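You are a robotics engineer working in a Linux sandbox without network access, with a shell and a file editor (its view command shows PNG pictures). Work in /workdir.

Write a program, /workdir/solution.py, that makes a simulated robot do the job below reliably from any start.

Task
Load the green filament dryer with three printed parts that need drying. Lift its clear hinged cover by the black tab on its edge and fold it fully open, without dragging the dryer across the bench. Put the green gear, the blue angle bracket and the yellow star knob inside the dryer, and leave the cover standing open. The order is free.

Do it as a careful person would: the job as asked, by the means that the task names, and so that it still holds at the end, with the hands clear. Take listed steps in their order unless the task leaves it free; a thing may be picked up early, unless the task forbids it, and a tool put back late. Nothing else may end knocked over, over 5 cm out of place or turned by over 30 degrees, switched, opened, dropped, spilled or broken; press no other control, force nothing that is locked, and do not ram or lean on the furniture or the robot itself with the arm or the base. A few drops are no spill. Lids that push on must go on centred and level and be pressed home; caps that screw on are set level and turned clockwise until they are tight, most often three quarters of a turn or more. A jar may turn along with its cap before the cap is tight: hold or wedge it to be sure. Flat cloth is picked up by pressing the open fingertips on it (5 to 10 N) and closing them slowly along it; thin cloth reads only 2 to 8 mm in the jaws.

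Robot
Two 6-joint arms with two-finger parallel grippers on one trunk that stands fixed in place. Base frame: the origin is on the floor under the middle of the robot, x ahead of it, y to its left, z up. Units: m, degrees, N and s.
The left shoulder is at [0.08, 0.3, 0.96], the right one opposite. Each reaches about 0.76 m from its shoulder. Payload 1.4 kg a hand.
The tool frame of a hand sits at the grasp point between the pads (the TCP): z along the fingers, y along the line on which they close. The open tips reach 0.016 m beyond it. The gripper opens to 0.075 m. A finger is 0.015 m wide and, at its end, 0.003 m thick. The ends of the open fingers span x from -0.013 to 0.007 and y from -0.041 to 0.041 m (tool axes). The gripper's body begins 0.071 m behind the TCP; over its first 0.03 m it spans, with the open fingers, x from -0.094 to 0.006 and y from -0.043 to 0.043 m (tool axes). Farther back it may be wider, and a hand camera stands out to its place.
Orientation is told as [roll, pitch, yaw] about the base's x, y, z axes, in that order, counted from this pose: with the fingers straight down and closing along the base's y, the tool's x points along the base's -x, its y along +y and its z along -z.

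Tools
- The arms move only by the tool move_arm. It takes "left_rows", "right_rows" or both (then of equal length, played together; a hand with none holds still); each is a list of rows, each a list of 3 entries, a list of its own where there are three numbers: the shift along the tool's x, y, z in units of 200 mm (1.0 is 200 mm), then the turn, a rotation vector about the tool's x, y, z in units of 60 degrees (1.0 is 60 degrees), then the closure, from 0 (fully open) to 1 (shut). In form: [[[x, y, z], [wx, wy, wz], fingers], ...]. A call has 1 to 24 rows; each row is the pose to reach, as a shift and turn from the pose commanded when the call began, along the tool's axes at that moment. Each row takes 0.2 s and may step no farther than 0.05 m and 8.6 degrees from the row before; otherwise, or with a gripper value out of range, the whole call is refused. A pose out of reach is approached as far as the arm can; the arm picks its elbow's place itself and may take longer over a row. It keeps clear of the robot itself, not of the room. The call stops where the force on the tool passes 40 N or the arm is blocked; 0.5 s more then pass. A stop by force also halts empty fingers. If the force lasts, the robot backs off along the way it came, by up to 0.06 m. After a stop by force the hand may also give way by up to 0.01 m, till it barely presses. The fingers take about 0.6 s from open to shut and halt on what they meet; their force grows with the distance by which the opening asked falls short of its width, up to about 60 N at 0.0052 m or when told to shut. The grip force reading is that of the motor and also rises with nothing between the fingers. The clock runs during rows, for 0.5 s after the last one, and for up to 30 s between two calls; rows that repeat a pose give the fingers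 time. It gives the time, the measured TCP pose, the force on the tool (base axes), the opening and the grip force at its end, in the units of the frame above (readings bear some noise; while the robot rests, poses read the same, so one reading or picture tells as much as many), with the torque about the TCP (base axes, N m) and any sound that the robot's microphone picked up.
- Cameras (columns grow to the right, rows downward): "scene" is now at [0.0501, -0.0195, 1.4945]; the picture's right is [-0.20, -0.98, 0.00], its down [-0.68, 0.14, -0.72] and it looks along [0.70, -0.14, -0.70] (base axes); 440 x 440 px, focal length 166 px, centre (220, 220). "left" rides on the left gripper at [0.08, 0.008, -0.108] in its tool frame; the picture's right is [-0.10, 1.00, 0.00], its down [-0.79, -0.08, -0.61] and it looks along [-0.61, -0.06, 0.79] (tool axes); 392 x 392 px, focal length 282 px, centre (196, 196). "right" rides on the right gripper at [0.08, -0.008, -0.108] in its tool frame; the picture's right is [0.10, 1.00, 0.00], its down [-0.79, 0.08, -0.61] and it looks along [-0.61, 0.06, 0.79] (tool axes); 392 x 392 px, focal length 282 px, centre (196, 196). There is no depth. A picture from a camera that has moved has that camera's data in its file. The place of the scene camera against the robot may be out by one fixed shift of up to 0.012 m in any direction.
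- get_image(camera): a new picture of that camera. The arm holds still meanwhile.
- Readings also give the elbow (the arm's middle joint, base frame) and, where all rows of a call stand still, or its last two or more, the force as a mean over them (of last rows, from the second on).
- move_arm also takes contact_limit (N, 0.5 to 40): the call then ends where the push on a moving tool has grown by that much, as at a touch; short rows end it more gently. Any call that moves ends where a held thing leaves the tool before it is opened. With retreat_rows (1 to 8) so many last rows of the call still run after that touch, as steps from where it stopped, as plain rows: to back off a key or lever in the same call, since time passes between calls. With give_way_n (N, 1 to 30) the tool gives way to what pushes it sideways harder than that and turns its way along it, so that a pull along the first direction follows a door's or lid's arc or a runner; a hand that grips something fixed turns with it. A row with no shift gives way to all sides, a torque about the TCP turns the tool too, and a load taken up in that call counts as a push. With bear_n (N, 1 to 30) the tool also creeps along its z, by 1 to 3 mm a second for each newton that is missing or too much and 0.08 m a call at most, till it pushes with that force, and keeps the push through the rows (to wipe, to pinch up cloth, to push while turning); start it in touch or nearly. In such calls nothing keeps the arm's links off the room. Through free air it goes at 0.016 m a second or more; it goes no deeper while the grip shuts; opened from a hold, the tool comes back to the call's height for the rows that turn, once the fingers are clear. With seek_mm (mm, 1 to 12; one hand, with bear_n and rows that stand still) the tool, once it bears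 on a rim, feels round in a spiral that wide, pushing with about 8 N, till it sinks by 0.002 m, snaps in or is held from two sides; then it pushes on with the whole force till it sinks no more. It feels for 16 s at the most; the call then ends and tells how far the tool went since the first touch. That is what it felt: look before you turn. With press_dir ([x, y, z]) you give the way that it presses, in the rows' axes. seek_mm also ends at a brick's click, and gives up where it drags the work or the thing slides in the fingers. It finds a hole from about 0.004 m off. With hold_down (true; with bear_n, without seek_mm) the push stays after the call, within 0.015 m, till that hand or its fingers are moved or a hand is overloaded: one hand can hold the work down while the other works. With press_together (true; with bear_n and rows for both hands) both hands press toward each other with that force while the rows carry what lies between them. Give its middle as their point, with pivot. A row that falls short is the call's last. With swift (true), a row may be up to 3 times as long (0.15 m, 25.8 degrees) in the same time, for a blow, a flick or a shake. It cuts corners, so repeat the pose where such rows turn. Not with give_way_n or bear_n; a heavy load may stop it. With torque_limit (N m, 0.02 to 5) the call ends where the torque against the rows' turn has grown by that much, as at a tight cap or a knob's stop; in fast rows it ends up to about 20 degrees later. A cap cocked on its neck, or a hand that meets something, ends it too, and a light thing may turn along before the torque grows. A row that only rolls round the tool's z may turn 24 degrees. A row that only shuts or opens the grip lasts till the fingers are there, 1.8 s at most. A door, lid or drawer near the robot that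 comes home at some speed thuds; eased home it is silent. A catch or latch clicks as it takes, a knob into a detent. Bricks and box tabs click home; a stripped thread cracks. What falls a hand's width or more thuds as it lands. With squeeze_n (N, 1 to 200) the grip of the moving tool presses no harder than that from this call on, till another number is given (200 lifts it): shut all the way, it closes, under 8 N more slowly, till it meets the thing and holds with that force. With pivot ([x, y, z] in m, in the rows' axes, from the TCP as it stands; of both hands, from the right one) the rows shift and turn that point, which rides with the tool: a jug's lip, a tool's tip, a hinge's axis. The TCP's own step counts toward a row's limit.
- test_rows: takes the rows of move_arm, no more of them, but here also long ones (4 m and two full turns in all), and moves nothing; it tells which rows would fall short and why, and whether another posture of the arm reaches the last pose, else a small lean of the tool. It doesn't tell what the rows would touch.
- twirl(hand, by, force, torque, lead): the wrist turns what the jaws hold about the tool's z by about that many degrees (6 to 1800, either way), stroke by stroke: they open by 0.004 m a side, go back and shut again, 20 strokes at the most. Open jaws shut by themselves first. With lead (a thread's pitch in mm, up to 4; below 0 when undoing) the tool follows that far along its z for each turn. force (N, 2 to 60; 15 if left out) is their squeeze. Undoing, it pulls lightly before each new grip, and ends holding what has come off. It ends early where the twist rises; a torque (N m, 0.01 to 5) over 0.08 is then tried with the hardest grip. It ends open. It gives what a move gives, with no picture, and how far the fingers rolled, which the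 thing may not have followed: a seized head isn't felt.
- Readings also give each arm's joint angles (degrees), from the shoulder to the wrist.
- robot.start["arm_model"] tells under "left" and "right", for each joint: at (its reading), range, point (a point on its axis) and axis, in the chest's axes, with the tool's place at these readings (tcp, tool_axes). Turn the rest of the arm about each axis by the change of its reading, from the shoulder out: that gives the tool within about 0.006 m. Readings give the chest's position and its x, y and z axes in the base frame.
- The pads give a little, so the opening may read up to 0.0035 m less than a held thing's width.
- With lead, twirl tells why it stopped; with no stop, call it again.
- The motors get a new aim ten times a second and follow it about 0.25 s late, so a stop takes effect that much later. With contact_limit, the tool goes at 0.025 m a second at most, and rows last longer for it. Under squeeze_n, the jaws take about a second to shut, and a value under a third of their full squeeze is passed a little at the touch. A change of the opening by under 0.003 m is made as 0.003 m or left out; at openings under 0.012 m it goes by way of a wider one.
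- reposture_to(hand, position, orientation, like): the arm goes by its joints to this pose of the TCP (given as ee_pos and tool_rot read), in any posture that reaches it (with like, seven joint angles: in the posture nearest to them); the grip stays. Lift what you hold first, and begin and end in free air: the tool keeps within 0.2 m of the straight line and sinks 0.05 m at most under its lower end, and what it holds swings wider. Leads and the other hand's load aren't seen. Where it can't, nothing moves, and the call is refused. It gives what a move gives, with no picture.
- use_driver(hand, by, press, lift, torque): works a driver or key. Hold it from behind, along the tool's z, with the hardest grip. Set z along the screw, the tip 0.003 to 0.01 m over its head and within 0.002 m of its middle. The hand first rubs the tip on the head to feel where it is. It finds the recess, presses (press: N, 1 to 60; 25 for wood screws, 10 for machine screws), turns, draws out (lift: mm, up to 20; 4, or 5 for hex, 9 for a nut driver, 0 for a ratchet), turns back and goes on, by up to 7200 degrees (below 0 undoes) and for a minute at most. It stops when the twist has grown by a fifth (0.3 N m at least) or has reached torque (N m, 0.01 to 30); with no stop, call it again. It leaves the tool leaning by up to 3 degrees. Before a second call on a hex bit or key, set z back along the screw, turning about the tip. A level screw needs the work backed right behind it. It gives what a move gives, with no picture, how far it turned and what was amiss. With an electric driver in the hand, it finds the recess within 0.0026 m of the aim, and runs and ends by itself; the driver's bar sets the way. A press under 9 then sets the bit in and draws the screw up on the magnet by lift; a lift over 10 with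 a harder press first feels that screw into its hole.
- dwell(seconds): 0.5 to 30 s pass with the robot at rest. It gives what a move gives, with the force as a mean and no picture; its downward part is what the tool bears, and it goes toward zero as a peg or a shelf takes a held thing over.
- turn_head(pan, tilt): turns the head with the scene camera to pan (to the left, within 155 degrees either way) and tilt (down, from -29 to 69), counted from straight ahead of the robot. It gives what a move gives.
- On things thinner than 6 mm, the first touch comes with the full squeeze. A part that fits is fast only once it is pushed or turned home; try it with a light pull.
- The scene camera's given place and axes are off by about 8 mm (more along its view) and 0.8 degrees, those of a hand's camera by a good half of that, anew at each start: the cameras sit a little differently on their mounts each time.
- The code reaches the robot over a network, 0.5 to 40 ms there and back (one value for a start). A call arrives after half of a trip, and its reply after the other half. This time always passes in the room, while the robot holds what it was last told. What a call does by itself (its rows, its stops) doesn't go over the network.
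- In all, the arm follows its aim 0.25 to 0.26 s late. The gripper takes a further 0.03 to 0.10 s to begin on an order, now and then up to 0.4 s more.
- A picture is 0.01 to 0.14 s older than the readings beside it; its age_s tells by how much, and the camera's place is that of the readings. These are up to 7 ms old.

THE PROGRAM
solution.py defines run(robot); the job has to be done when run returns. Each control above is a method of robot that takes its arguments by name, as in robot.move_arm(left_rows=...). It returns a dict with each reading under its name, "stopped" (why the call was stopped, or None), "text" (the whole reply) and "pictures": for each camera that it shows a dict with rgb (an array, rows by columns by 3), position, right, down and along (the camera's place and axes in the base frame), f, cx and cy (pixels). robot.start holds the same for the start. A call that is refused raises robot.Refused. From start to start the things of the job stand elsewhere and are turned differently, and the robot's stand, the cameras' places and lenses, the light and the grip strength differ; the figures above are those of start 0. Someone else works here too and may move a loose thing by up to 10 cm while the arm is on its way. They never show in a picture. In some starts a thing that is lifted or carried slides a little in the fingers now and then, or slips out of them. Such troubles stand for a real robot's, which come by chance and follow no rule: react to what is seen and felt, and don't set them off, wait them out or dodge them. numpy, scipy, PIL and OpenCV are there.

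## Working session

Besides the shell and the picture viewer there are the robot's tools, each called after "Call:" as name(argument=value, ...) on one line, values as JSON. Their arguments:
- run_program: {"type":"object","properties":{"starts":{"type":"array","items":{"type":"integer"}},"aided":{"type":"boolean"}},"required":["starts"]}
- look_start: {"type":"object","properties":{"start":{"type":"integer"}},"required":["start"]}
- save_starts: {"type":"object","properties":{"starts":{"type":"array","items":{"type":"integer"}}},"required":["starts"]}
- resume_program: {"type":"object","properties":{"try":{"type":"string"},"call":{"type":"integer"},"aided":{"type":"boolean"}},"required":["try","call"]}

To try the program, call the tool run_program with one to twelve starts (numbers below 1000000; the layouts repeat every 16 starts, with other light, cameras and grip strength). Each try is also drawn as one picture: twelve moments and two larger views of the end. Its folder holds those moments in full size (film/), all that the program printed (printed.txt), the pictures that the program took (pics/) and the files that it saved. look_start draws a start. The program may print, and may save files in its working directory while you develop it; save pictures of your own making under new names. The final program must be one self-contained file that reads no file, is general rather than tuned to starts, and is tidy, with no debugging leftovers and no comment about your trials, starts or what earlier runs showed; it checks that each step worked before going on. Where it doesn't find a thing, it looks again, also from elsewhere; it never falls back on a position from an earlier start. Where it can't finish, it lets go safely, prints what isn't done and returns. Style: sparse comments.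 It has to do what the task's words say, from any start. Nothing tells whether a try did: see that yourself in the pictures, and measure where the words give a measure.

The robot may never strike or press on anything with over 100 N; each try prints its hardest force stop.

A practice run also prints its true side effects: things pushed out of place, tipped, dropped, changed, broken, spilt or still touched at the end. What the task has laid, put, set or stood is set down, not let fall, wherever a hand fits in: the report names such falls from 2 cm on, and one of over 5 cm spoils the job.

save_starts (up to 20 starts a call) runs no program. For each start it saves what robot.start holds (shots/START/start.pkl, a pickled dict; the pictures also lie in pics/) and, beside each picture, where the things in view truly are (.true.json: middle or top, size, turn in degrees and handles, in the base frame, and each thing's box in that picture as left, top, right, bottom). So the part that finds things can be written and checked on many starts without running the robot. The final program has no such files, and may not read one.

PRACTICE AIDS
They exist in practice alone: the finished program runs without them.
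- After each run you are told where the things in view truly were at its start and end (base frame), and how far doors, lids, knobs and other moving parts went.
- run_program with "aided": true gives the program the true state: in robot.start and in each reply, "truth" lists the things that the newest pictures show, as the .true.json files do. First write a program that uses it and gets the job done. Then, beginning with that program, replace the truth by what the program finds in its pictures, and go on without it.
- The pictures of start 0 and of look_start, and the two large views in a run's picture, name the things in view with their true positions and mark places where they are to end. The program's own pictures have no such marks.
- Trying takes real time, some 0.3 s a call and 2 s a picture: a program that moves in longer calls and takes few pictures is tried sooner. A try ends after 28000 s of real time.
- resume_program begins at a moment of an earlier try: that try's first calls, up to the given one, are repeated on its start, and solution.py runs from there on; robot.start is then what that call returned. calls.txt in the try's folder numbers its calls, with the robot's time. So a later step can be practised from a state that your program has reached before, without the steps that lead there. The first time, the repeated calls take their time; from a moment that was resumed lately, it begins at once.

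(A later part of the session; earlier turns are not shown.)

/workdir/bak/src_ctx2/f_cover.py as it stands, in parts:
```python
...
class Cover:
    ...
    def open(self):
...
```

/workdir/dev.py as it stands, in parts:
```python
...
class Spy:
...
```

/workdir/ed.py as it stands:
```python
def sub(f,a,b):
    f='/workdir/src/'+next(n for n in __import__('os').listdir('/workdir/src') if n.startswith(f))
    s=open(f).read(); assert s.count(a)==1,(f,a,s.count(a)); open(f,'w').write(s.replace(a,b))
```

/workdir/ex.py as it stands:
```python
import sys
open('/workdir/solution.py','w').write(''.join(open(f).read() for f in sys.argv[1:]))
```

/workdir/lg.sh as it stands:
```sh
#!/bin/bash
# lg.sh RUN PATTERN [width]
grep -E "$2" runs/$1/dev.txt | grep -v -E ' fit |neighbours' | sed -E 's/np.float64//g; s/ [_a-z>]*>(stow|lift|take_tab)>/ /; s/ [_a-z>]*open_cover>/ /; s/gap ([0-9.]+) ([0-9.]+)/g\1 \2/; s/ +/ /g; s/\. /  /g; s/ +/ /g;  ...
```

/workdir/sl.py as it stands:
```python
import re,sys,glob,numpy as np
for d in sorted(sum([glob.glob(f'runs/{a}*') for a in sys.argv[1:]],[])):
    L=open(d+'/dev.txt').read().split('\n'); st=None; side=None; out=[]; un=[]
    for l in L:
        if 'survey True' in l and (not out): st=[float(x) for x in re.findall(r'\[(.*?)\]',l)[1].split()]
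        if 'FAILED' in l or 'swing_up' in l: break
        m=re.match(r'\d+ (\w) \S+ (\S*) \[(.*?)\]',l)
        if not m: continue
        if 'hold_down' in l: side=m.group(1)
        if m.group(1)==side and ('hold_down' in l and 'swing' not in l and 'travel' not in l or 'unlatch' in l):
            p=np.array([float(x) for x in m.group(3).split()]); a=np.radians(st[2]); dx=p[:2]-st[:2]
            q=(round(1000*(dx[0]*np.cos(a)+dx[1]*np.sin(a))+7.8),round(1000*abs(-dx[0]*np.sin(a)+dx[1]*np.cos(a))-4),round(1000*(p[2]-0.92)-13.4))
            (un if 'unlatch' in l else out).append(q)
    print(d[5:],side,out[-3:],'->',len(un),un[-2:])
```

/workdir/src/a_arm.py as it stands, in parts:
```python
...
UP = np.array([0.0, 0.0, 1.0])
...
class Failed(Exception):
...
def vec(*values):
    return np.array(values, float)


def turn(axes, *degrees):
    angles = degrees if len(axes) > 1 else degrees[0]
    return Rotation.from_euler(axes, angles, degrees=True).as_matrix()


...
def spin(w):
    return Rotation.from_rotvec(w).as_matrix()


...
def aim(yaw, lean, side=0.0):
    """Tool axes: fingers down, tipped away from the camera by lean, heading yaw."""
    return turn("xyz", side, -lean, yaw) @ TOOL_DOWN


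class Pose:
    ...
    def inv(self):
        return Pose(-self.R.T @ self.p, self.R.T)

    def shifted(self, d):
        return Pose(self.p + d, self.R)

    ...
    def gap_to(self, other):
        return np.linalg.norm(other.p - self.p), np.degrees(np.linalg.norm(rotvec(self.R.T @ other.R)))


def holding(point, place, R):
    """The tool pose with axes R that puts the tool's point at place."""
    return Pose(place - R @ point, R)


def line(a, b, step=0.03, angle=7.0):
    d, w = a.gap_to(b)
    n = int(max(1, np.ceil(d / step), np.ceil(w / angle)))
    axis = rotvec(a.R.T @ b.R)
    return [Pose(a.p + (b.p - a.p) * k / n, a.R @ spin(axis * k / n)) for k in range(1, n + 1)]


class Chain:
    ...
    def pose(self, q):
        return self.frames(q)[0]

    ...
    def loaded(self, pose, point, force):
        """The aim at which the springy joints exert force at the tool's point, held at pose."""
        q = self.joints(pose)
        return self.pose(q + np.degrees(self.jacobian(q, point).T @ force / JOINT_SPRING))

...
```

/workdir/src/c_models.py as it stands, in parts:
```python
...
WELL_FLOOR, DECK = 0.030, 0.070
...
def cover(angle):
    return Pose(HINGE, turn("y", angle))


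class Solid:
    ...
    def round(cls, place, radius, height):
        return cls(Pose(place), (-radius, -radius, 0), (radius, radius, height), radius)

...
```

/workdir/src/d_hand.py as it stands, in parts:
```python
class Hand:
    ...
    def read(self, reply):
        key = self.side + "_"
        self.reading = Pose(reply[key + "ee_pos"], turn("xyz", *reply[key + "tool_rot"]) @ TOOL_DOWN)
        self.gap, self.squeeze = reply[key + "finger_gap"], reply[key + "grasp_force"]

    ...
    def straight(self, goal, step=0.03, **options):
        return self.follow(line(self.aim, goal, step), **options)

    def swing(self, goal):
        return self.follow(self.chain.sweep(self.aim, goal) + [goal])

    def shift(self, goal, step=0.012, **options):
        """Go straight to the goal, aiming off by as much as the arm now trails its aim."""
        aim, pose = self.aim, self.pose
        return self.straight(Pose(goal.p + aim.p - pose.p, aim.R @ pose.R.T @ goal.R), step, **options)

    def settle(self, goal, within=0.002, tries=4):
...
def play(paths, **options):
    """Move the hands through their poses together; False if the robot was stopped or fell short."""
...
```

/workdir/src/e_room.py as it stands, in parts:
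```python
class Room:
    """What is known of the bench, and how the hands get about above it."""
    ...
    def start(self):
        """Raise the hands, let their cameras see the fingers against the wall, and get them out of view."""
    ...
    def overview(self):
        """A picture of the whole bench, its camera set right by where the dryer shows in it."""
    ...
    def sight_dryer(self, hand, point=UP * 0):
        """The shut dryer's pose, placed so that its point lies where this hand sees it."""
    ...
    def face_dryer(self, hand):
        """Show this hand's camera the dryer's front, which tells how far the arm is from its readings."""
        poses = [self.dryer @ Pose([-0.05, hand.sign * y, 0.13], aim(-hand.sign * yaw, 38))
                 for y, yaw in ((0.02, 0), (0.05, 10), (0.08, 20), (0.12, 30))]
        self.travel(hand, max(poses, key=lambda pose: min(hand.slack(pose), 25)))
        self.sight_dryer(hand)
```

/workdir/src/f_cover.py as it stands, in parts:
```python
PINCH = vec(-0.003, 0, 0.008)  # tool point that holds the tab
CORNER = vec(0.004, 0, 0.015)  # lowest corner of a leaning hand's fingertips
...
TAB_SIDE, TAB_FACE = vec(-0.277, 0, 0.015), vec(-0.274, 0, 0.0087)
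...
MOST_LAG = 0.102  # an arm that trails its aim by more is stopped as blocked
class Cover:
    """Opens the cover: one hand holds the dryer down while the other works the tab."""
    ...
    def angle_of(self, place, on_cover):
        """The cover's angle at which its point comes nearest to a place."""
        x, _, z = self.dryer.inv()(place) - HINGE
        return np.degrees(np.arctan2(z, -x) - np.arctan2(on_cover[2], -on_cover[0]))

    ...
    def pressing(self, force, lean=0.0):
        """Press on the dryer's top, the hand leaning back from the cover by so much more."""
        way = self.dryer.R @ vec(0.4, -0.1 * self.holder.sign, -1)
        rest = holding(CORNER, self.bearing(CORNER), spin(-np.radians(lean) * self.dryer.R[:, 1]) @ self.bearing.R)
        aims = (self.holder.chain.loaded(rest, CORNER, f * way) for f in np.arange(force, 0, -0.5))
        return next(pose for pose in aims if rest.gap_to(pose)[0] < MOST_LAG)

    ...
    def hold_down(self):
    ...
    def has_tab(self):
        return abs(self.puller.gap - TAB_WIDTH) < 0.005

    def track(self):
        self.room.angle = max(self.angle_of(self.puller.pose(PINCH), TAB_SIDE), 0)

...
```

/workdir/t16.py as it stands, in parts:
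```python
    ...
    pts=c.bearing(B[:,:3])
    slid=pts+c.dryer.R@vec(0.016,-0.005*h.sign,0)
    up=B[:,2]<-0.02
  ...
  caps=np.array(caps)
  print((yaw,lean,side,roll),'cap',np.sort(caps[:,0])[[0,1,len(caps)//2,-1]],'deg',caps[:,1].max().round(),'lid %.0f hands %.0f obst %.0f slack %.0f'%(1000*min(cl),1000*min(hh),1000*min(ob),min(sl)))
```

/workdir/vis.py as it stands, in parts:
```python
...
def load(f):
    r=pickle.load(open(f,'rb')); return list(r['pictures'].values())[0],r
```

```bash
cd /workdir && sed -i 's/un\[-2:\]/" ".join(f"{a},{b},{c}" for a,b,c in un)/' sl.py && python3 sl.py 019 021 024 025; grep -E "unlatch|swing_up" runs/024_start10/dev.txt | head -22| tail -10 | cut -c1-200;  grep -E "unlatch|swing_up" runs/019_start15/dev.txt | head -22| tail -10 | cut -c1-200
```

```text
019_start1 r [(20, 99, 11), (21, 99, 3), (21, 100, 2)] -> 6 18,97,2 18,97,1 18,97,1 18,97,1 18,97,0 18,98,0
019_start10 r [(19, 99, 11), (21, 99, 4), (21, 100, 3)] -> 6 20,98,3 20,99,3 20,99,3 20,99,2 20,99,2 20,99,1
019_start12 r [(19, 101, 11), (21, 101, 5), (21, 101, 4)] -> 6 23,105,4 23,105,3 23,105,3 23,105,2 23,105,2 23,105,1
019_start13 r [(18, 101, 9), (21, 100, 4), (21, 101, 3)] -> 6 21,100,3 21,100,2 21,100,2 21,100,2 21,100,2 21,101,1
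019_start15 r [(19, 100, 10), (21, 98, 5), (22, 99, 4)] -> 8 22,100,4 22,101,3 22,101,3 22,101,3 22,102,2 22,102,2 22,102,-1 22,103,-3
019_start4 l [(22, 99, 11), (21, 99, 4), (22, 101, 4)] -> 6 19,101,3 19,101,3 19,101,3 19,102,3 19,102,2 19,102,-1
019_start5 l [(18, 98, 10), (20, 98, 4), (21, 99, 3)] -> 6 21,99,2 22,102,2 22,102,2 22,102,1 22,102,1 22,103,-1
019_start6 r [(20, 101, 11), (20, 102, 4), (20, 102, 2)] -> 5 26,110,3 26,110,2 26,111,2 25,111,1 25,111,1
021_start1 r [(20, 101, 11), (20, 100, 3), (20, 101, 2)] -> 6 18,98,2 17,99,1 17,99,1 17,99,1 17,99,0 17,99,0
021_start4 l [(21, 100, 10), (22, 98, 5), (22, 100, 4)] -> 6 20,101,4 20,101,4 20,101,3 20,102,3 20,102,3 20,102,0
021_start7 l [(18, 100, 9), (23, 99, 4), (23, 100, 3)] -> 9 23,101,3 23,101,2 23,101,2 23,101,2 23,101,1 23,101,1 23,102,-1 23,103,-4 23,103,-4
021_start8 l [(20, 100, 13), (21, 100, 4), (21, 100, 3)] -> 7 27,105,3 26,105,2 27,105,2 26,105,1 26,105,1 27,106,1 27,107,-1
024_start10 r [(17, 100, 9), (22, 98, 3), (27, 98, 2)] -> 8 28,99,2 30,101,2 32,102,2 32,102,1 32,102,0 32,101,0 32,101,0 39,104,-1
024_start3 l [(18, 101, 10), (22, 98, 3), (24, 99, 2)] -> 7 28,100,2 29,100,1 31,101,1 32,103,0 34,102,0 33,103,-2 37,106,-2
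024_start4 l [(20, 100, 10), (23, 97, 4), (27, 99, 3)] -> 7 29,100,3 29,101,3 29,101,3 30,101,2 29,101,2 29,101,1 31,102,0
024_start7 l [(17, 100, 8), (24, 99, 3), (26, 100, 3)] -> 9 29,100,2 30,102,2 32,101,1 31,102,1 32,101,1 32,100,0 32,99,0 31,99,-1 37,101,-2
025_start0 r [(19, 100, 10), (23, 98, 2), (25, 99, 2)] -> 9 28,99,1 28,100,1 32,101,1 32,101,0 32,100,-1 31,100,-1 31,101,-2 31,101,-2 36,102,-3
025_start13 r [(19, 101, 10), (23, 99, 3), (26, 100, 3)] -> 5 27,99,2 29,100,1 32,102,1 33,102,1 33,102,0
025_start3 l [(20, 99, 14), (21, 98, 3), (23, 99, 2)] -> 6 28,100,1 29,101,1 31,102,0 33,103,0 34,104,-1 36,106,-2
025_start7 l [(20, 99, 10), (25, 99, 3), (28, 99, 2)] -> 9 30,101,2 32,101,2 32,101,2 31,102,1 31,102,1 32,100,0 32,100,0 31,98,-1 36,94,4
37 l 50.7 _run>load_dryer>open_cover>lift>unlatch [0.435 0.001 0.943] e [-13.  16. -76.] F [  7.  -3. -14.] gap 0.0558 41.8   lid 0.3 ([0.553, 0.0, 0.885], -90.0, 0)
37 r 50.7 _run>load_dryer>open_cover>lift>unlatch [ 0.442 -0.105  0.933] e [51. 36. 74.] F [-6. -1. 15.] gap 0.0 43.9   lid 0.3 ([0.553, 0.0, 0.885], -90.0, 0)
38 l 51.4 _run>load_dryer>open_cover>lift>unlatch [0.444 0.001 1.003] e [ -3.  17. -24.] F [ 5. -2. -1.] gap 0.0561 42.2   lid 13.6 ([0.552, 0.0, 0.885], -90.0, 0)
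38 r 51.4 _run>load_dryer>open_cover>lift>unlatch [ 0.449 -0.108  0.932] e [63. 37. 79.] F [-2. -0. 15.] gap 0.0 44.9   lid 13.6 ([0.552, 0.0, 0.885], -90.0, 0)
39 l 52.5 _run>load_dryer>open_cover>lift>swing_up [0.45  0.003 1.018] e [ 0. -1.  6.] F [-2.  5. -3.] gap 0.0561 23.8   lid 17.0 ([0.552, 0.0, 0.885], -90.0, 0)
39 r 52.5 _run>load_dryer>open_cover>lift>swing_up [ 0.439 -0.105  0.933] e [34. 17. 48.] F [6. 1. 7.] gap 0.0 44.6   lid 17.0 ([0.552, 0.0, 0.885], -90.0, 0)
40 l 56.1 _run>load_dryer>open_cover>lift>swing_up [0.522 0.006 1.122] e [-6.  3. -6.] F [-6.  4. -4.] gap 0.0558 22.7   lid 43.7 ([0.552, 0.0, 0.885], -90.0, 0)
41 l 57.6 _run>load_dryer>open_cover>lift>swing_up>grip [0.522 0.006 1.122] e [-7.  2. -6.] F [-1. -1.  0.] gap 0.0748 0.3   lid 36.8 ([0.552, 0.0, 0.885], -90.0, 0)
42 l 61.9 _run>load_dryer>open_cover>lift>swing_up>grip [0.522 0.006 1.123] e [-7.  3. -5.] F [-1.  0. -0.] gap 0.0 0.1   lid 2.5 ([0.552, 0.0, 0.885], -90.0, 0)
!! FAILED _run>load_dryer>open_cover>lift>swing_up test
33 r 43.9 load_parts>open_cover>lift>unlatch [ 0.419 -0.103  0.935] e [26. 25. 56.] F [-6. -3. 17.] gap 0.0 42.8   lid 0.2 ([0.553, 0.0, 0.885], -90.0, 0)
34 l 44.6 load_parts>open_cover>lift>unlatch [ 0.426 -0.001  0.943] e [ -9.  14. -64.] F [  4.   2. -17.] gap 0.0559 44.4   lid 0.2 ([0.553, 0.0, 0.885], -90.0, 0)
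34 r 44.6 load_parts>open_cover>lift>unlatch [ 0.419 -0.103  0.935] e [29. 28. 62.] F [-6. -2. 18.] gap 0.0 42.4   lid 0.2 ([0.553, 0.0, 0.885], -90.0, 0)
35 l 45.3 load_parts>open_cover>lift>unlatch [ 0.426 -0.001  0.944] e [ -9.  15. -72.] F [  9.  -2. -17.] gap 0.0559 44.5   lid 0.2 ([0.553, 0.0, 0.885], -90.0, 0)
35 r 45.3 load_parts>open_cover>lift>unlatch [ 0.419 -0.103  0.932] e [33. 32. 64.] F [-8. -4. 18.] gap 0.0 42.6   lid 0.2 ([0.553, 0.0, 0.885], -90.0, 0)
36 l 46.0 load_parts>open_cover>lift>unlatch [ 0.434 -0.001  0.996] e [ -1.  17. -27.] F [ 2.  2. -7.] gap 0.0562 46.2   lid 11.8 ([0.553, 0.0, 0.885], -90.0, 0)
36 r 46.0 load_parts>open_cover>lift>unlatch [ 0.419 -0.104  0.93 ] e [37. 36. 69.] F [-11.  -4.  21.] gap 0.0 42.8   lid 11.8 ([0.553, 0.0, 0.885], -90.0, 0)
37 l 47.4 load_parts>open_cover>lift>swing_up [ 0.441 -0.     1.016] e [ 3.  0. 10.] F [-3.  6. -1.] gap 0.0559 27.1   lid 16.5 ([0.553, 0.0, 0.885], -90.0, 0)
37 r 47.4 load_parts>open_cover>lift>swing_up [ 0.419 -0.102  0.936] e [15. 14. 37.] F [-4. -2. 12.] gap 0.0 42.1   lid 16.5 ([0.553, 0.0, 0.885], -90.0, 0)
39 l 55.6 load_parts>open_cover>lift>swing_up [0.698 0.002 1.194] e [-1.  2.  1.] F [-10.   6.  -3.] gap 0.0559 26.8   lid 85.7 ([0.553, 0.0, 0.885], -90.0, 0)
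```

```bash
cd /workdir && cat > e13.py <<'EOF'


def run(robot):
    robot=Spy(robot); room=Room(robot); room.start(); room.overview(); c=Cover(room); hand=c.holder
    room.face_dryer(hand)
    spot=vec(0.016,hand.sign*0.1,DECK)
    hand.swing(room.dryer @ holding(CORNER, spot + vec(-0.04, 0, 0.045), aim(-hand.sign*15,41,-hand.sign*14)))
    dryer=room.sight_dryer(hand,spot); hand.closure=1.0
    for yaw,lean,side,roll in CASES:
        R=aim(-hand.sign*yaw,lean,-hand.sign*side)
        R=R@turn('z',roll*(1 if ((R@turn('z',20))@vec(-1,0,0))[1]*hand.sign>(R@vec(-1,0,0))[1]*hand.sign else -1))
        hand.swing(dryer @ holding(CORNER, spot + 0.03 * UP, R))
        hand.settle(dryer @ holding(CORNER, spot + 0.012 * UP, R), 0.004)
        tip=lambda: np.round(1000*dryer.inv()(hand.pose(CORNER))*vec(1,hand.sign,1)-vec(0,100,70)).astype(int).tolist()
        out=[tip()]
        hand.shift(dryer @ holding(CORNER, spot - 0.004 * UP, R), 0.005); out.append(tip())
        c.bearing=hand.aim
        for f in (4,8,12,16):
            hand.straight(c.pressing(f),0.012); out.append(tip())
        d=(-UP)@R
        print((yaw,lean,side,roll),'down',d.round(2),' '.join(','.join(map(str,o)) for o in out),np.round(robot.last[hand.side+'_wrist_force']))
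        hand.straight(c.bearing,0.02); hand.straight(hand.aim.shifted(0.03*UP))
EOF
cat > /tmp/v.py <<'EOF'

CASES=[(15,41,14,0),(15,45,14,0),(15,45,0,0),(15,45,7,0),(15,50,0,0),(15,37,14,0),(5,41,14,0),(5,41,5,0),(15,40,14,20),(15,40,14,45),(5,40,14,45),(15,36,14,55),(15,41,14,-15),(15,45,14,-15),(15,41,14,0)]
EOF
python3 ex.py src/*.py dev.py /tmp/v.py e13.py
```

```text
(no output)
```

Call:
run_program(starts=[0,7], aided=true)

```text
start 0: the program ran to its end; ended at 175 s after 162 calls; force stops 0; side effects: none; picture: runs/026_start0/film.png
truly, at the start (base frame, m): filament dryer lid middle [0.57, 0.0, 0.955], turned to -0.0 degrees (shut 0.0, open 98.0); plastic gear middle [0.36, -0.196, 0.858], turned 153.0 degrees; filament dryer well top [0.575, 0.0, 0.88], turned -90.0 degrees; plastic bracket middle [0.495, 0.16, 0.868], turned 10.0 degrees; yellow knob middle [0.559, 0.177, 0.867], turned -5.0 degrees; filament dryer middle [0.553, 0.0, 0.885], turned -90.0 degrees; plywood blank middle [0.404, -0.31, 0.853], turned -91.0 degrees; plywood blank middle [0.404, -0.422, 0.853], turned -87.0 degrees; filament spool middle [0.469, 0.405, 0.882], turned 157.0 degrees; filament dryer heat dial middle [0.391, -0.084, 0.878], turned to 0.0 degrees (shut 0.0, open 120.0); plywood blank middle [0.404, -0.534, 0.853], turned -93.0 degrees; laser engraver lid middle [0.707, -0.41, 0.987], turned to 0.0 degrees (shut 0.0, open 88.0)
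truly, at the end (base frame, m): filament dryer lid middle [0.57, 0.0, 0.955], turned to -0.0 degrees (shut 0.0, open 98.0); plastic gear middle [0.36, -0.196, 0.858], turned 153.0 degrees; filament dryer well top [0.575, 0.0, 0.88], turned -90.0 degrees; plastic bracket middle [0.495, 0.16, 0.868], turned 10.0 degrees; yellow knob middle [0.559, 0.177, 0.867], turned -5.0 degrees; filament dryer middle [0.553, 0.0, 0.885], turned -90.0 degrees; filament dryer heat dial middle [0.391, -0.084, 0.878], turned to 0.0 degrees (shut 0.0, open 120.0); plywood blank middle [0.404, -0.31, 0.853], turned -91.0 degrees; filament spool middle [0.469, 0.405, 0.882], turned 157.0 degrees; filament dryer plug middle [0.82, 0.0, 0.871], turned -90.0 degrees; laser engraver lid middle [0.707, -0.41, 0.987], turned to 0.0 degrees (shut 0.0, open 88.0)
truly, parts that move: filament dryer lid turns from 0 (shut) to 98 (open) degrees: -0 at the start, -0 to -0 on the way, -0 at the end; filament dryer heat dial turns from 0 (shut) to 120 (open) degrees: 0 at the start, 0 to 0 on the way, 0 at the end; laser engraver lid turns from 0 (shut) to 88 (open) degrees: 0 at the start, 0 to 0 on the way, 0 at the end; laser engraver switch turns from -7 (shut) to 7 (open) degrees: -7 at the start, -7 to -7 on the way, -7 at the end; laser engraver start key slides from 0 (shut) to 2 (open) mm: -0 at the start, -0 to -0 on the way, -0 at the end; laser engraver stop key slides from 0 (shut) to 2 (open) mm: -0 at the start, -0 to -0 on the way, -0 at the end; filament dryer switch turns from -7 (shut) to 7 (open) degrees: -7 at the start, -7 to -7 on the way, -7 at the end
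(15, 41, 14, 0) down [ 0.66 -0.18  0.73] 16,0,10 17,-1,2 18,0,1 18,0,1 18,1,0 18,1,-1 [-8. -2. 18.]
(15, 45, 14, 0) down [ 0.71 -0.17  0.69] 16,0,11 20,-2,3 23,-1,2 25,-1,1 29,2,0 32,5,-1 [-4. -1. 11.]
(15, 45, 0, 0) down [0.71 0.   0.71] 16,-1,12 19,0,3 22,-3,2 24,-3,2 28,-2,1 31,-4,-1 [-3. -1. 10.]
(15, 45, 7, 0) down [ 0.71 -0.09  0.7 ] 16,1,11 20,-2,2 22,-2,2 27,-1,1 29,1,1 31,0,-1 [-2. -1. 10.]
(15, 50, 0, 0) down [ 0.77 -0.    0.64] 16,0,11 20,-3,3 22,-2,2 24,-2,2 25,-2,1 28,-2,-1 [-2.  1. 12.]
(15, 37, 14, 0) down [ 0.6  -0.19  0.77] 16,1,11 17,0,2 18,1,1 18,2,0 18,2,-1 18,2,-1 [-8. -2. 19.]
(5, 41, 14, 0) down [ 0.66 -0.18  0.73] 16,0,15 17,-2,3 17,-1,2 17,0,1 17,1,0 17,1,-1 [-7. -3. 16.]
(5, 41, 5, 0) down [ 0.66 -0.07  0.75] 15,0,10 17,-1,3 17,-1,2 17,-1,1 17,-1,0 17,0,-1 [-9. -4. 16.]
(15, 40, 14, 20) down [ 0.54 -0.39  0.74] 16,0,12 18,-3,2 19,-1,1 19,0,0 19,1,-1 18,0,-1 [-7. -4. 17.]
(15, 40, 14, 45) down [ 0.32 -0.59  0.74] 16,-1,12 17,0,2 17,0,1 17,1,0 18,2,-1 18,3,-2 [-9. -3. 18.]
(5, 40, 14, 45) down [ 0.32 -0.59  0.74] 15,0,11 19,-1,2 19,-1,1 19,1,0 19,2,-1 19,2,-3 [-9. -4. 16.]
(15, 36, 14, 55) down [ 0.18 -0.59  0.78] 17,0,11 16,-1,1 16,1,0 16,1,-1 17,2,-2 17,2,-3 [-6. -3. 19.]
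(15, 41, 14, -15) down [ 0.68 -0.01  0.73] 17,0,14 17,0,2 17,0,2 17,1,1 17,1,0 17,2,-1 [-8. -2. 19.]
(15, 45, 14, -15) down [0.73 0.02 0.69] 16,1,11 20,-2,2 23,-1,2 26,0,1 29,1,1 33,2,-1 [-1.  0. 12.]
(15, 41, 14, 0) down [ 0.66 -0.18  0.73] 16,1,10 17,-1,2 18,0,1 18,0,0 18,1,0 18,1,-1 [-6. -2. 19.]

start 7: the program ran to its end; ended at 179 s after 161 calls; force stops 0; side effects: none; picture: runs/026_start7/film.png
truly, at the start (base frame, m): filament dryer lid middle [0.581, -0.004, 0.955], turned to -0.0 degrees (shut 0.0, open 98.0); plastic gear middle [0.45, -0.223, 0.858], turned 92.0 degrees; filament dryer well top [0.586, -0.005, 0.88], turned -97.0 degrees; yellow knob middle [0.607, 0.217, 0.867], turned 154.0 degrees; filament dryer middle [0.564, -0.002, 0.885], turned -97.0 degrees; plywood blank middle [0.404, -0.31, 0.853], turned -91.0 degrees; plywood blank middle [0.404, -0.422, 0.853], turned -87.0 degrees; laser engraver switch middle [0.478, -0.23, 0.905], turned to -7.0 degrees (shut -7.0, open 7.0); filament spool middle [0.469, 0.405, 0.882], turned 157.0 degrees; filament dryer switch middle [0.417, 0.106, 0.882], turned to -7.0 degrees (shut -7.0, open 7.0); filament dryer heat dial middle [0.393, -0.066, 0.878], turned to 0.0 degrees (shut 0.0, open 120.0); plywood blank middle [0.404, -0.534, 0.853], turned -93.0 degrees; filament printer stop key middle [0.576, 0.452, 0.88], slid to -0.0 (shut 0.0, open 0.002); laser engraver lid middle [0.707, -0.41, 0.987], turned to 0.0 degrees (shut 0.0, open 88.0)
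truly, at the end (base frame, m): filament dryer lid middle [0.581, -0.004, 0.955], turned to -0.0 degrees (shut 0.0, open 98.0); plastic gear middle [0.45, -0.223, 0.858], turned 92.0 degrees; filament dryer well top [0.586, -0.005, 0.88], turned -97.0 degrees; plastic bracket middle [0.433, 0.187, 0.868], turned -171.0 degrees; yellow knob middle [0.607, 0.217, 0.867], turned 154.0 degrees; filament dryer middle [0.564, -0.002, 0.885], turned -97.0 degrees; filament dryer switch middle [0.417, 0.106, 0.882], turned to -7.0 degrees (shut -7.0, open 7.0); filament dryer heat dial middle [0.393, -0.066, 0.878], turned to 0.0 degrees (shut 0.0, open 120.0); plywood blank middle [0.404, -0.534, 0.853], turned -93.0 degrees; filament spool middle [0.469, 0.405, 0.882], turned 157.0 degrees; plywood blank middle [0.404, -0.422, 0.853], turned -87.0 degrees; laser engraver stop key middle [0.481, -0.52, 0.905], slid to -0.0 (shut 0.0, open 0.002); laser engraver start key middle [0.481, -0.47, 0.905], slid to -0.0 (shut 0.0, open 0.002); filament dryer cord middle [0.754, -0.008, 0.88]; plywood blank middle [0.404, -0.31, 0.853], turned -91.0 degrees; laser engraver switch middle [0.478, -0.23, 0.905], turned to -7.0 degrees (shut -7.0, open 7.0)
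truly, parts that move: filament dryer lid turns from 0 (shut) to 98 (open) degrees: -0 at the start, -0 to -0 on the way, -0 at the end; laser engraver switch turns from -7 (shut) to 7 (open) degrees: -7 at the start, -7 to -7 on the way, -7 at the end; filament dryer switch turns from -7 (shut) to 7 (open) degrees: -7 at the start, -7 to -7 on the way, -7 at the end; filament dryer heat dial turns from 0 (shut) to 120 (open) degrees: 0 at the start, 0 to 0 on the way, 0 at the end; filament printer stop key slides from 0 (shut) to 2 (open) mm: -0 at the start, -0 to -0 on the way, -0 at the end; laser engraver lid turns from 0 (shut) to 88 (open) degrees: 0 at the start, 0 to 0 on the way, 0 at the end; laser engraver start key slides from 0 (shut) to 2 (open) mm: -0 at the start, -0 to -0 on the way, -0 at the end; laser engraver stop key slides from 0 (shut) to 2 (open) mm: -0 at the start, -0 to -0 on the way, -0 at the end
(15, 41, 14, 0) down [0.66 0.18 0.73] 15,0,9 20,-1,5 20,0,4 21,0,3 20,1,2 20,0,2 [-6.  3. 20.]
(15, 45, 14, 0) down [0.71 0.17 0.69] 16,1,13 24,-1,5 25,-2,4 31,-2,4 31,-2,3 31,-2,2 [-6.  2. 14.]
(15, 45, 0, 0) down [0.71 0.   0.71] 15,1,13 24,-3,5 26,-4,5 29,-5,4 31,-5,3 30,-7,2 [-5.  1. 14.]
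(15, 45, 7, 0) down [0.71 0.09 0.7 ] 16,1,12 23,-3,5 25,-3,4 29,-3,4 31,-2,3 30,-3,2 [-4.  0. 14.]
(15, 50, 0, 0) down [0.77 0.   0.64] 15,1,12 23,-2,5 24,-3,5 26,-3,4 29,-3,3 29,-4,2 [-3.  2. 11.]
(15, 37, 14, 0) down [0.6  0.19 0.77] 15,0,11 19,0,5 20,1,4 19,0,3 19,1,3 19,1,2 [-9.  4. 19.]
(5, 41, 14, 0) down [0.66 0.18 0.73] 15,0,13 19,0,5 18,0,5 18,1,3 18,1,3 18,1,2 [-6.  2. 20.]
(5, 41, 5, 0) down [0.66 0.07 0.75] 16,1,11 19,-2,6 19,-2,5 19,-2,4 19,-1,3 19,-1,2 [-8.  5. 18.]
(15, 40, 14, 20) down [0.54 0.39 0.74] 16,0,12 19,-1,5 19,0,4 19,0,3 19,-1,2 19,1,1 [-8.  4. 20.]
(15, 40, 14, 45) down [0.32 0.59 0.74] 15,1,11 18,-1,5 19,0,3 19,1,2 19,1,2 19,1,1 [-5.  5. 20.]
(5, 40, 14, 45) down [0.32 0.59 0.74] 15,0,11 19,-1,4 19,-1,3 19,0,3 19,0,2 19,1,1 [-6.  3. 20.]
(15, 36, 14, 55) down [0.18 0.59 0.78] 16,0,11 18,0,4 18,0,3 18,-1,2 18,0,1 18,1,0 [-6.  3. 19.]
(15, 41, 14, -15) down [0.68 0.01 0.73] 16,1,13 19,-1,5 20,-1,4 20,1,3 19,0,3 20,1,1 [-10.   4.  18.]
(15, 45, 14, -15) down [ 0.73 -0.02  0.69] 15,1,14 21,-1,5 23,-1,5 27,-1,4 31,-1,3 32,0,2 [-2.  0. 13.]
(15, 41, 14, 0) down [0.66 0.18 0.73] 16,0,12 19,-1,5 20,0,4 19,-1,3 19,0,3 19,1,2 [-6.  3. 20.]
```

```bash
cd /workdir && python3 - <<'EOF'
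s=open('t16.py').read()
a=s.index('for yaw,lean,side,roll in'); b=s.index('\n',a)
s=s[:a]+"for yaw,lean,side,roll in [(15,41,14,0)]+[(y,l,sd,r) for y,l,sd in ((15,36,14),(5,36,14),(-5,36,14),(5,37,8),(15,37,8),(5,34,18),(-5,34,18),(20,38,0)) for r in (35,45,55,65)]:"+s[b:]
s=s.replace('vec(0.016,-0.005*h.sign,0)','vec(0.005,0,0)').replace("'deg',caps[:,1].max().round(),","'tilt',np.degrees(np.arccos(-R[2,2])).round(),")
open('t16.py','w').write(s)
EOF
python3 t16.py
```

```text
['r', 'r', 'l', 'l', 'l', 'l', 'r', 'l', 'r', 'r', 'r', 'l', 'r', 'r', 'r', 'r']
(15, 41, 14, 0) cap [17.5 22.5 25.  26.5] tilt 43.0 lid 0 hands 21 obst 56 slack 46
(15, 36, 14, 35) cap [17.  23.  26.  28.5] tilt 38.0 lid 2 hands 33 obst 22 slack 48
(15, 36, 14, 45) cap [16.5 22.  25.  27. ] tilt 38.0 lid 10 hands 36 obst 18 slack 46
(15, 36, 14, 55) cap [16.  21.5 24.  26. ] tilt 38.0 lid 15 hands 40 obst 16 slack 37
(15, 36, 14, 65) cap [15.5 20.5 23.  25. ] tilt 38.0 lid 20 hands 29 obst 22 slack 27
(5, 36, 14, 35) cap [17.  22.  24.5 26.5] tilt 38.0 lid 9 hands 28 obst 31 slack 46
(5, 36, 14, 45) cap [16.5 21.  23.5 25.5] tilt 38.0 lid 16 hands 31 obst 27 slack 37
(5, 36, 14, 55) cap [16.  20.  22.5 24. ] tilt 38.0 lid 21 hands 26 obst 30 slack 27
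(5, 36, 14, 65) cap [15.  19.5 21.5 23. ] tilt 38.0 lid 25 hands 14 obst 37 slack 17
(-5, 36, 14, 35) cap [17. 22. 24. 25.] tilt 38.0 lid 16 hands 22 obst 38 slack 37
(-5, 36, 14, 45) cap [16.5 21.  22.5 24. ] tilt 38.0 lid 22 hands 19 obst 39 slack 27
(-5, 36, 14, 55) cap [16.  20.  21.5 22.5] tilt 38.0 lid 27 hands 12 obst 44 slack 17
(-5, 36, 14, 65) cap [15.5 19.  20.5 21.5] tilt 38.0 lid 31 hands 1 obst 49 slack 7
(5, 37, 8, 35) cap [18.  23.  25.5 27. ] tilt 38.0 lid 7 hands 16 obst 41 slack 44
(5, 37, 8, 45) cap [17.  22.  24.  25.5] tilt 38.0 lid 17 hands 22 obst 37 slack 35
(5, 37, 8, 55) cap [16.5 21.  23.  24. ] tilt 38.0 lid 23 hands 18 obst 39 slack 25
(5, 37, 8, 65) cap [16.  20.  21.5 23. ] tilt 38.0 lid 27 hands 9 obst 45 slack 15
(15, 37, 8, 35) cap [17.5 23.5 26.  28. ] tilt 38.0 lid 2 hands 24 obst 36 slack 49
(15, 37, 8, 45) cap [17.  22.5 25.  26.5] tilt 38.0 lid 9 hands 28 obst 29 slack 45
(15, 37, 8, 55) cap [16.5 21.5 24.  25.5] tilt 38.0 lid 17 hands 32 obst 27 slack 35
(15, 37, 8, 65) cap [16.  20.5 22.5 24.5] tilt 38.0 lid 22 hands 23 obst 30 slack 25
(5, 34, 18, 35) cap [17.  22.5 25.5 27.5] tilt 38.0 lid 8 hands 33 obst 22 slack 47
(5, 34, 18, 45) cap [16.5 21.5 24.5 26. ] tilt 38.0 lid 16 hands 37 obst 19 slack 38
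(5, 34, 18, 55) cap [15.5 20.5 23.  25. ] tilt 38.0 lid 19 hands 29 obst 23 slack 28
(5, 34, 18, 65) cap [15.  19.5 22.  24. ] tilt 38.0 lid 24 hands 17 obst 30 slack 18
(-5, 34, 18, 35) cap [16.5 21.5 24.  25.5] tilt 38.0 lid 15 hands 28 obst 30 slack 38
(-5, 34, 18, 45) cap [16.  20.5 23.  24.5] tilt 38.0 lid 21 hands 26 obst 31 slack 28
(-5, 34, 18, 55) cap [15.5 19.5 21.5 23. ] tilt 38.0 lid 25 hands 14 obst 38 slack 18
(-5, 34, 18, 65) cap [15.  18.5 20.5 22. ] tilt 38.0 lid 30 hands 3 obst 40 slack 8
(20, 38, 0, 35) cap [18.5 24.  26.5 28. ] tilt 38.0 lid 3 hands 11 obst 47 slack 49
(20, 38, 0, 45) cap [18. 23. 25. 27.] tilt 38.0 lid 6 hands 18 obst 41 slack 47
(20, 38, 0, 55) cap [17.  22.  24.  25.5] tilt 38.0 lid 16 hands 23 obst 36 slack 37
(20, 38, 0, 65) cap [16.5 21.  23.  24. ] tilt 38.0 lid 22 hands 22 obst 37 slack 27
```

```bash
cd /workdir && python3 - <<'EOF'
from ed import sub
sub('f','''    def pressing(self, force, lean=0.0):
        """Press on the dryer's top, the hand leaning back from the cover by so much more."""
        way = self.dryer.R @ vec(0.4, -0.1 * self.holder.sign, -1)
        rest = holding(CORNER, self.bearing(CORNER), spin(-np.radians(lean) * self.dryer.R[:, 1]) @ self.bearing.R)
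        aims = (self.holder.chain.loaded(rest, CORNER, f * way) for f in np.arange(force, 0, -0.5))
        return next(pose for pose in aims if rest.gap_to(pose)[0] < MOST_LAG)
''','''    def pressing(self, force):
        """Press on the dryer's top, and forward against the other hand's pull."""
        way = self.dryer.R @ vec(0.4, -0.1 * self.holder.sign, -1)
        aims = (self.holder.chain.loaded(self.bearing, CORNER, f * way) for f in np.arange(force, 0, -0.5))
        return next(pose for pose in aims if self.bearing.gap_to(pose)[0] < MOST_LAG)
''')
sub('f','''    def hold_down(self):
''','''    def hold_down(self):
        """Steep enough for the fingertips to grip, and rolled so that the hand's wide side clears the cover."""
''')
sub('f','R = aim(-hand.sign * 15, 45, -hand.sign * 14)','R = aim(-hand.sign * 15, 37, -hand.sign * 9) @ turn("z", -hand.sign * 57)')
sub('f','self.pressing(8, 10)','self.pressing(8)')
sub('f','''            if pull is None or not play({hand: line(hand.aim, pull, 0.01), self.holder: line(self.holder.aim, press, 0.015)}):
                break
            if not self.has_tab():
                raise Failed("the tab slipped from the fingers")
            if self.angle_of(hand.pose(PINCH), TAB_SIDE) > self.room.angle + 3.2:
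                return self.track()
''','''            went = pull and play({hand: line(hand.aim, pull, 0.01), self.holder: line(self.holder.aim, press, 0.015)})
            if not self.has_tab():
                raise Failed("the tab slipped from the fingers")
            if self.angle_of(hand.pose(PINCH), TAB_SIDE) > self.room.angle + 3.2:
                return self.track()
            if not went:
                break
''')
EOF
./lg.sh 025_start3 'plan |follow |FAILED|pick|recognise' 190 | sed -n 18,60p
```

```text
 follow 18 gear alike 0.95 [ 0.5019 -0.1308 0.8799] 1 moved [-1.3 -0.1 -0.1] ([0.51, -0.137, 0.888], 12.0, 0)
73 r 129.8 pick>settle>shift [ 0.499 -0.119 0.923] e [-1 3 5] F [-9 -4 -1] g0.0362 0.1
74 r 130.5 pick>settle>shift [ 0.5 -0.122 0.922] e [0 3 7] F [0 1 3] g0.0362 0.0
 follow 19 gear alike 0.89 [ 0.5003 -0.1322 0.8797] 1 moved [-3 -1.4 -0.2] ([0.51, -0.137, 0.888], 12.0, 0)
76 r 131.6 pick>settle>shift [ 0.498 -0.127 0.905] e [0 4 6] F [5 5 4] g0.0362 0.0
 follow 20 gear alike 0.66 [ 0.499 -0.131 0.8793] 0 moved [-4.2 -0.2 -0.7] ([0.51, -0.137, 0.888], 12.0, 0)
78 r 133.8 pick>grip [ 0.498 -0.127 0.905] e [0 3 6] F [3 1 3] g0.0147 22.3
 recognise 21 gear True [((0.97), 0, 0)] [ 0.5122 -0.1089 0.88 ] ([0.518, -0.113, 0.888], 61.0, 0)
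 recognise 22 bracket True [((0.94), 0, 132), ((0.94), 0, 132), ((0.94), 0, 134), ((0.86), 2, 133)] [0.4327 0.1264 0.8495] ([0.443, 0.12, 0.868], -137.0, 0)
 plan bracket left grip 0.036 [-0.016 0 0.027] [-48 40 0] place [0.117 0.056 0.065] 1.3s
88 l 159.4 pick>travel [0.438 0.131 0.931] e [-0 -1 -4] F [ 6 -3 1] g0.056 0.1
 follow 23 bracket alike 0.97 [0.4353 0.1276 0.8486] 132 moved [ 2.6 1.2 -0.9] ([0.443, 0.12, 0.868], -137.0, 0)
90 l 160.7 pick>settle>shift [0.443 0.127 0.909] e [1 0 5] F [0 0 4] g0.056 0.0
91 l 161.5 pick>settle>shift [0.441 0.126 0.898] e [1 1 3] F [ 1 -0 1] g0.056 0.1
 follow 24 bracket alike 0.97 [0.4331 0.1258 0.8482] 132 moved [ 0.4 -0.6 -1.3] ([0.443, 0.12, 0.868], -137.0, 0)
93 l 162.5 pick>settle>shift [0.44 0.119 0.885] e [1 1 5] F [0 0 2] g0.056 0.1
94 l 163.3 pick>settle>shift [0.439 0.119 0.884] e [2 1 6] F [0 1 2] g0.056 0.1
 follow 25 bracket alike 0.95 [0.4323 0.1258 0.8479] 132 moved [-0.4 -0.6 -1.6] ([0.443, 0.12, 0.868], -137.0, 0)
96 l 165.4 pick>grip [0.439 0.118 0.883] e [ 2 -0 5] F [-1 1 2] g0.0352 17.6
!! FAILED carry it slipped from the fingers
 recognise 26 bracket True [((0.95), 0, 121), ((0.95), 0, 121), ((0.95), 0, 121), ((0.81), 1, -74)] [0.5044 0.0197 0.8796] ([0.515, 0.012, 0.898], -150.0, 0)
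 recognise 27 bracket True [((0.97), 0, 120), ((0.97), 0, 119), ((0.97), 0, 120), ((0.97), 0, 120)] [0.5083 0.017 0.8796] ([0.515, 0.012, 0.898], -150.0, 0)
 plan bracket left grip 0.036 [-0.016 0 0.027] [-60 25 0] place [0.122 0.058 0.067] 1.8s
106 l 188.3 pick>travel [0.513 0.007 0.96 ] e [-1 -0 -7] F [ 2 -1 1] g0.0589 0.2
 follow 28 bracket alike 0.97 [0.5104 0.019 0.8791] 120 moved [ 2.1 2 -0.5] ([0.515, 0.012, 0.898], -150.0, 0)
108 l 189.7 pick>settle>shift [0.522 0.006 0.95 ] e [ 4 -3 12] F [-9 4 -3] g0.0589 0.1
109 l 190.6 pick>settle>shift [0.511 0.012 0.92 ] e [-1 -0 -1] F [-3 2 -1] g0.0589 0.1
110 l 191.5 pick>settle>shift [0.519 0.007 0.941] e [ 2 -2 8] F [-10 6 -3] g0.0589 0.1
 follow 29 bracket alike 0.87 [0.5271 0.0001 0.8816] 120 moved [ 18.8 -16.9 2 ] ([0.515, 0.012, 0.898], -150.0, 0)
!! FAILED pick>follow_part it was moved
 recognise 30 bracket True [((0.97), 0, 120), ((0.97), 0, 120), ((0.97), 0, 120), ((0.97), 0, 119)] [0.5095 0.017 0.8797] ([0.515, 0.012, 0.898], -150.0, 0)
 plan bracket left grip 0.036 [-0.016 0 0.027] [-60 25 0] place [0.122 0.058 0.067] 1.8s
116 l 202.1 pick>travel [0.514 0.007 0.96 ] e [-1 -0 -6] F [ 1 -1 -0] g0.0557 0.0
 follow 31 bracket alike 0.97 [0.5102 0.0191 0.8792] 120 moved [ 0.7 2.1 -0.5] ([0.515, 0.012, 0.898], -150.0, 0)
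118 l 203.4 pick>settle>shift [0.519 0.008 0.945] e [ 1 -2 6] F [-11 6 -4] g0.0557 0.0
119 l 204.3 pick>settle>shift [0.516 0.01 0.934] e [ 1 -2 8] F [-9 4 -2] g0.0557 0.0
 follow 32 bracket alike 0.87 [0.5263 0.0008 0.8817] 120 moved [ 16.8 -16.2 2.1] ([0.515, 0.012, 0.898], -150.0, 0)
!! FAILED pick>follow_part it was moved
 recognise 33 bracket True [((0.98), 0, 120), ((0.98), 0, 119), ((0.97), 0, 120), ((0.97), 0, 120)] [0.5095 0.0161 0.8799] ([0.515, 0.012, 0.898], -150.0, 0)
 plan bracket left grip 0.036 [-0.016 0 0.027] [-60 25 0] place [0.122 0.058 0.067] 1.7s
125 l 214.7 pick>travel [0.514 0.006 0.96 ] e [-1 -0 -6] F [ 7 -5 2] g0.0566 0.1
 follow 34 bracket alike 0.97 [0.5107 0.019 0.8793] 120 moved [ 1.3 2.9 -0.5] ([0.515, 0.012, 0.898], -150.0, 0)
127 l 216.0 pick>settle>shift [0.52 0.006 0.947] e [ 2 -4 9] F [-9 5 -3] g0.0566 0.0
```

```bash
cd /workdir && ls runs/025_start3 | head -30; ls runs/025_start3/film; sed -n 104,112p runs/025_start3/calls.txt | cut -c1-250; python3 - <<'EOF'
import pickle,numpy as np
for n in (28,29,31,32):
    import glob
    d=pickle.load(open(glob.glob(f'/workdir/runs/025_start3/p{n:03d}_*.pkl')[0],'rb')); s=d['state']
    print(n,s['left_joint angles'],s['left_ee_pos'],s['left_tool_rot'],s['left_wrist_force'],s['left_moment'],s['left_elbow'])
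EOF
```

```text
calls.txt
dev.txt
film
film.png
fit001.jpg
fit002.jpg
fit003.jpg
fit004.jpg
fit005.jpg
fit006.jpg
fit007.jpg
fit008.jpg
fit009.jpg
fit010.jpg
fit014.jpg
fit015.jpg
fit017.jpg
fit018.jpg
fit019.jpg
fit023.jpg
fit024.jpg
fit025.jpg
fit026.jpg
fit027.jpg
fit028.jpg
fit029.jpg
fit030.jpg
fit031.jpg
fit032.jpg
fit033.jpg
00_0s.png
01_19s.png
02_46s.png
03_67s.png
04_85s.png
05_99s.png
06_130s.png
07_159s.png
08_190s.png
09_232s.png
10_286s.png
11_303s.png
104 182.4 s move_arm
105 182.4 s get_image
106 188.3 s move_arm
107 188.3 s get_image
108 189.7 s move_arm
109 190.6 s move_arm
110 191.5 s move_arm
111 191.5 s get_image
112 192.6 s move_arm
28 [32.1, 45.0, 0.0, 47.5, 54.2, 75.8, -25.7] [0.5165, -0.0123, 0.9735] [3.7, -35.7, -63.2] [2.0, -1.4, 0.7] [0.03, 0.02, 0.04] [0.2348, 0.1903, 1.147]
29 [31.7, 58.0, 0.0, 26.4, 68.0, 75.6, -26.5] [0.5233, -0.0123, 0.9532] [0.8, -30.9, -62.0] [-10.2, 6.3, -2.6] [-0.03, -0.05, 0.02] [0.2671, 0.1721, 1.0999]
31 [32.1, 45.1, 0.0, 47.3, 54.0, 76.0, -25.7] [0.518, -0.0124, 0.9742] [4.1, -35.9, -63.4] [1.1, -1.0, -0.3] [0.02, 0.02, 0.02] [0.2351, 0.1899, 1.1458]
32 [31.7, 57.8, 0.0, 27.9, 67.9, 75.6, -26.5] [0.5204, -0.0103, 0.9465] [-0.1, -29.8, -61.6] [-9.2, 4.5, -1.9] [0.0, -0.08, 0.07] [0.2668, 0.172, 1.1008]
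```

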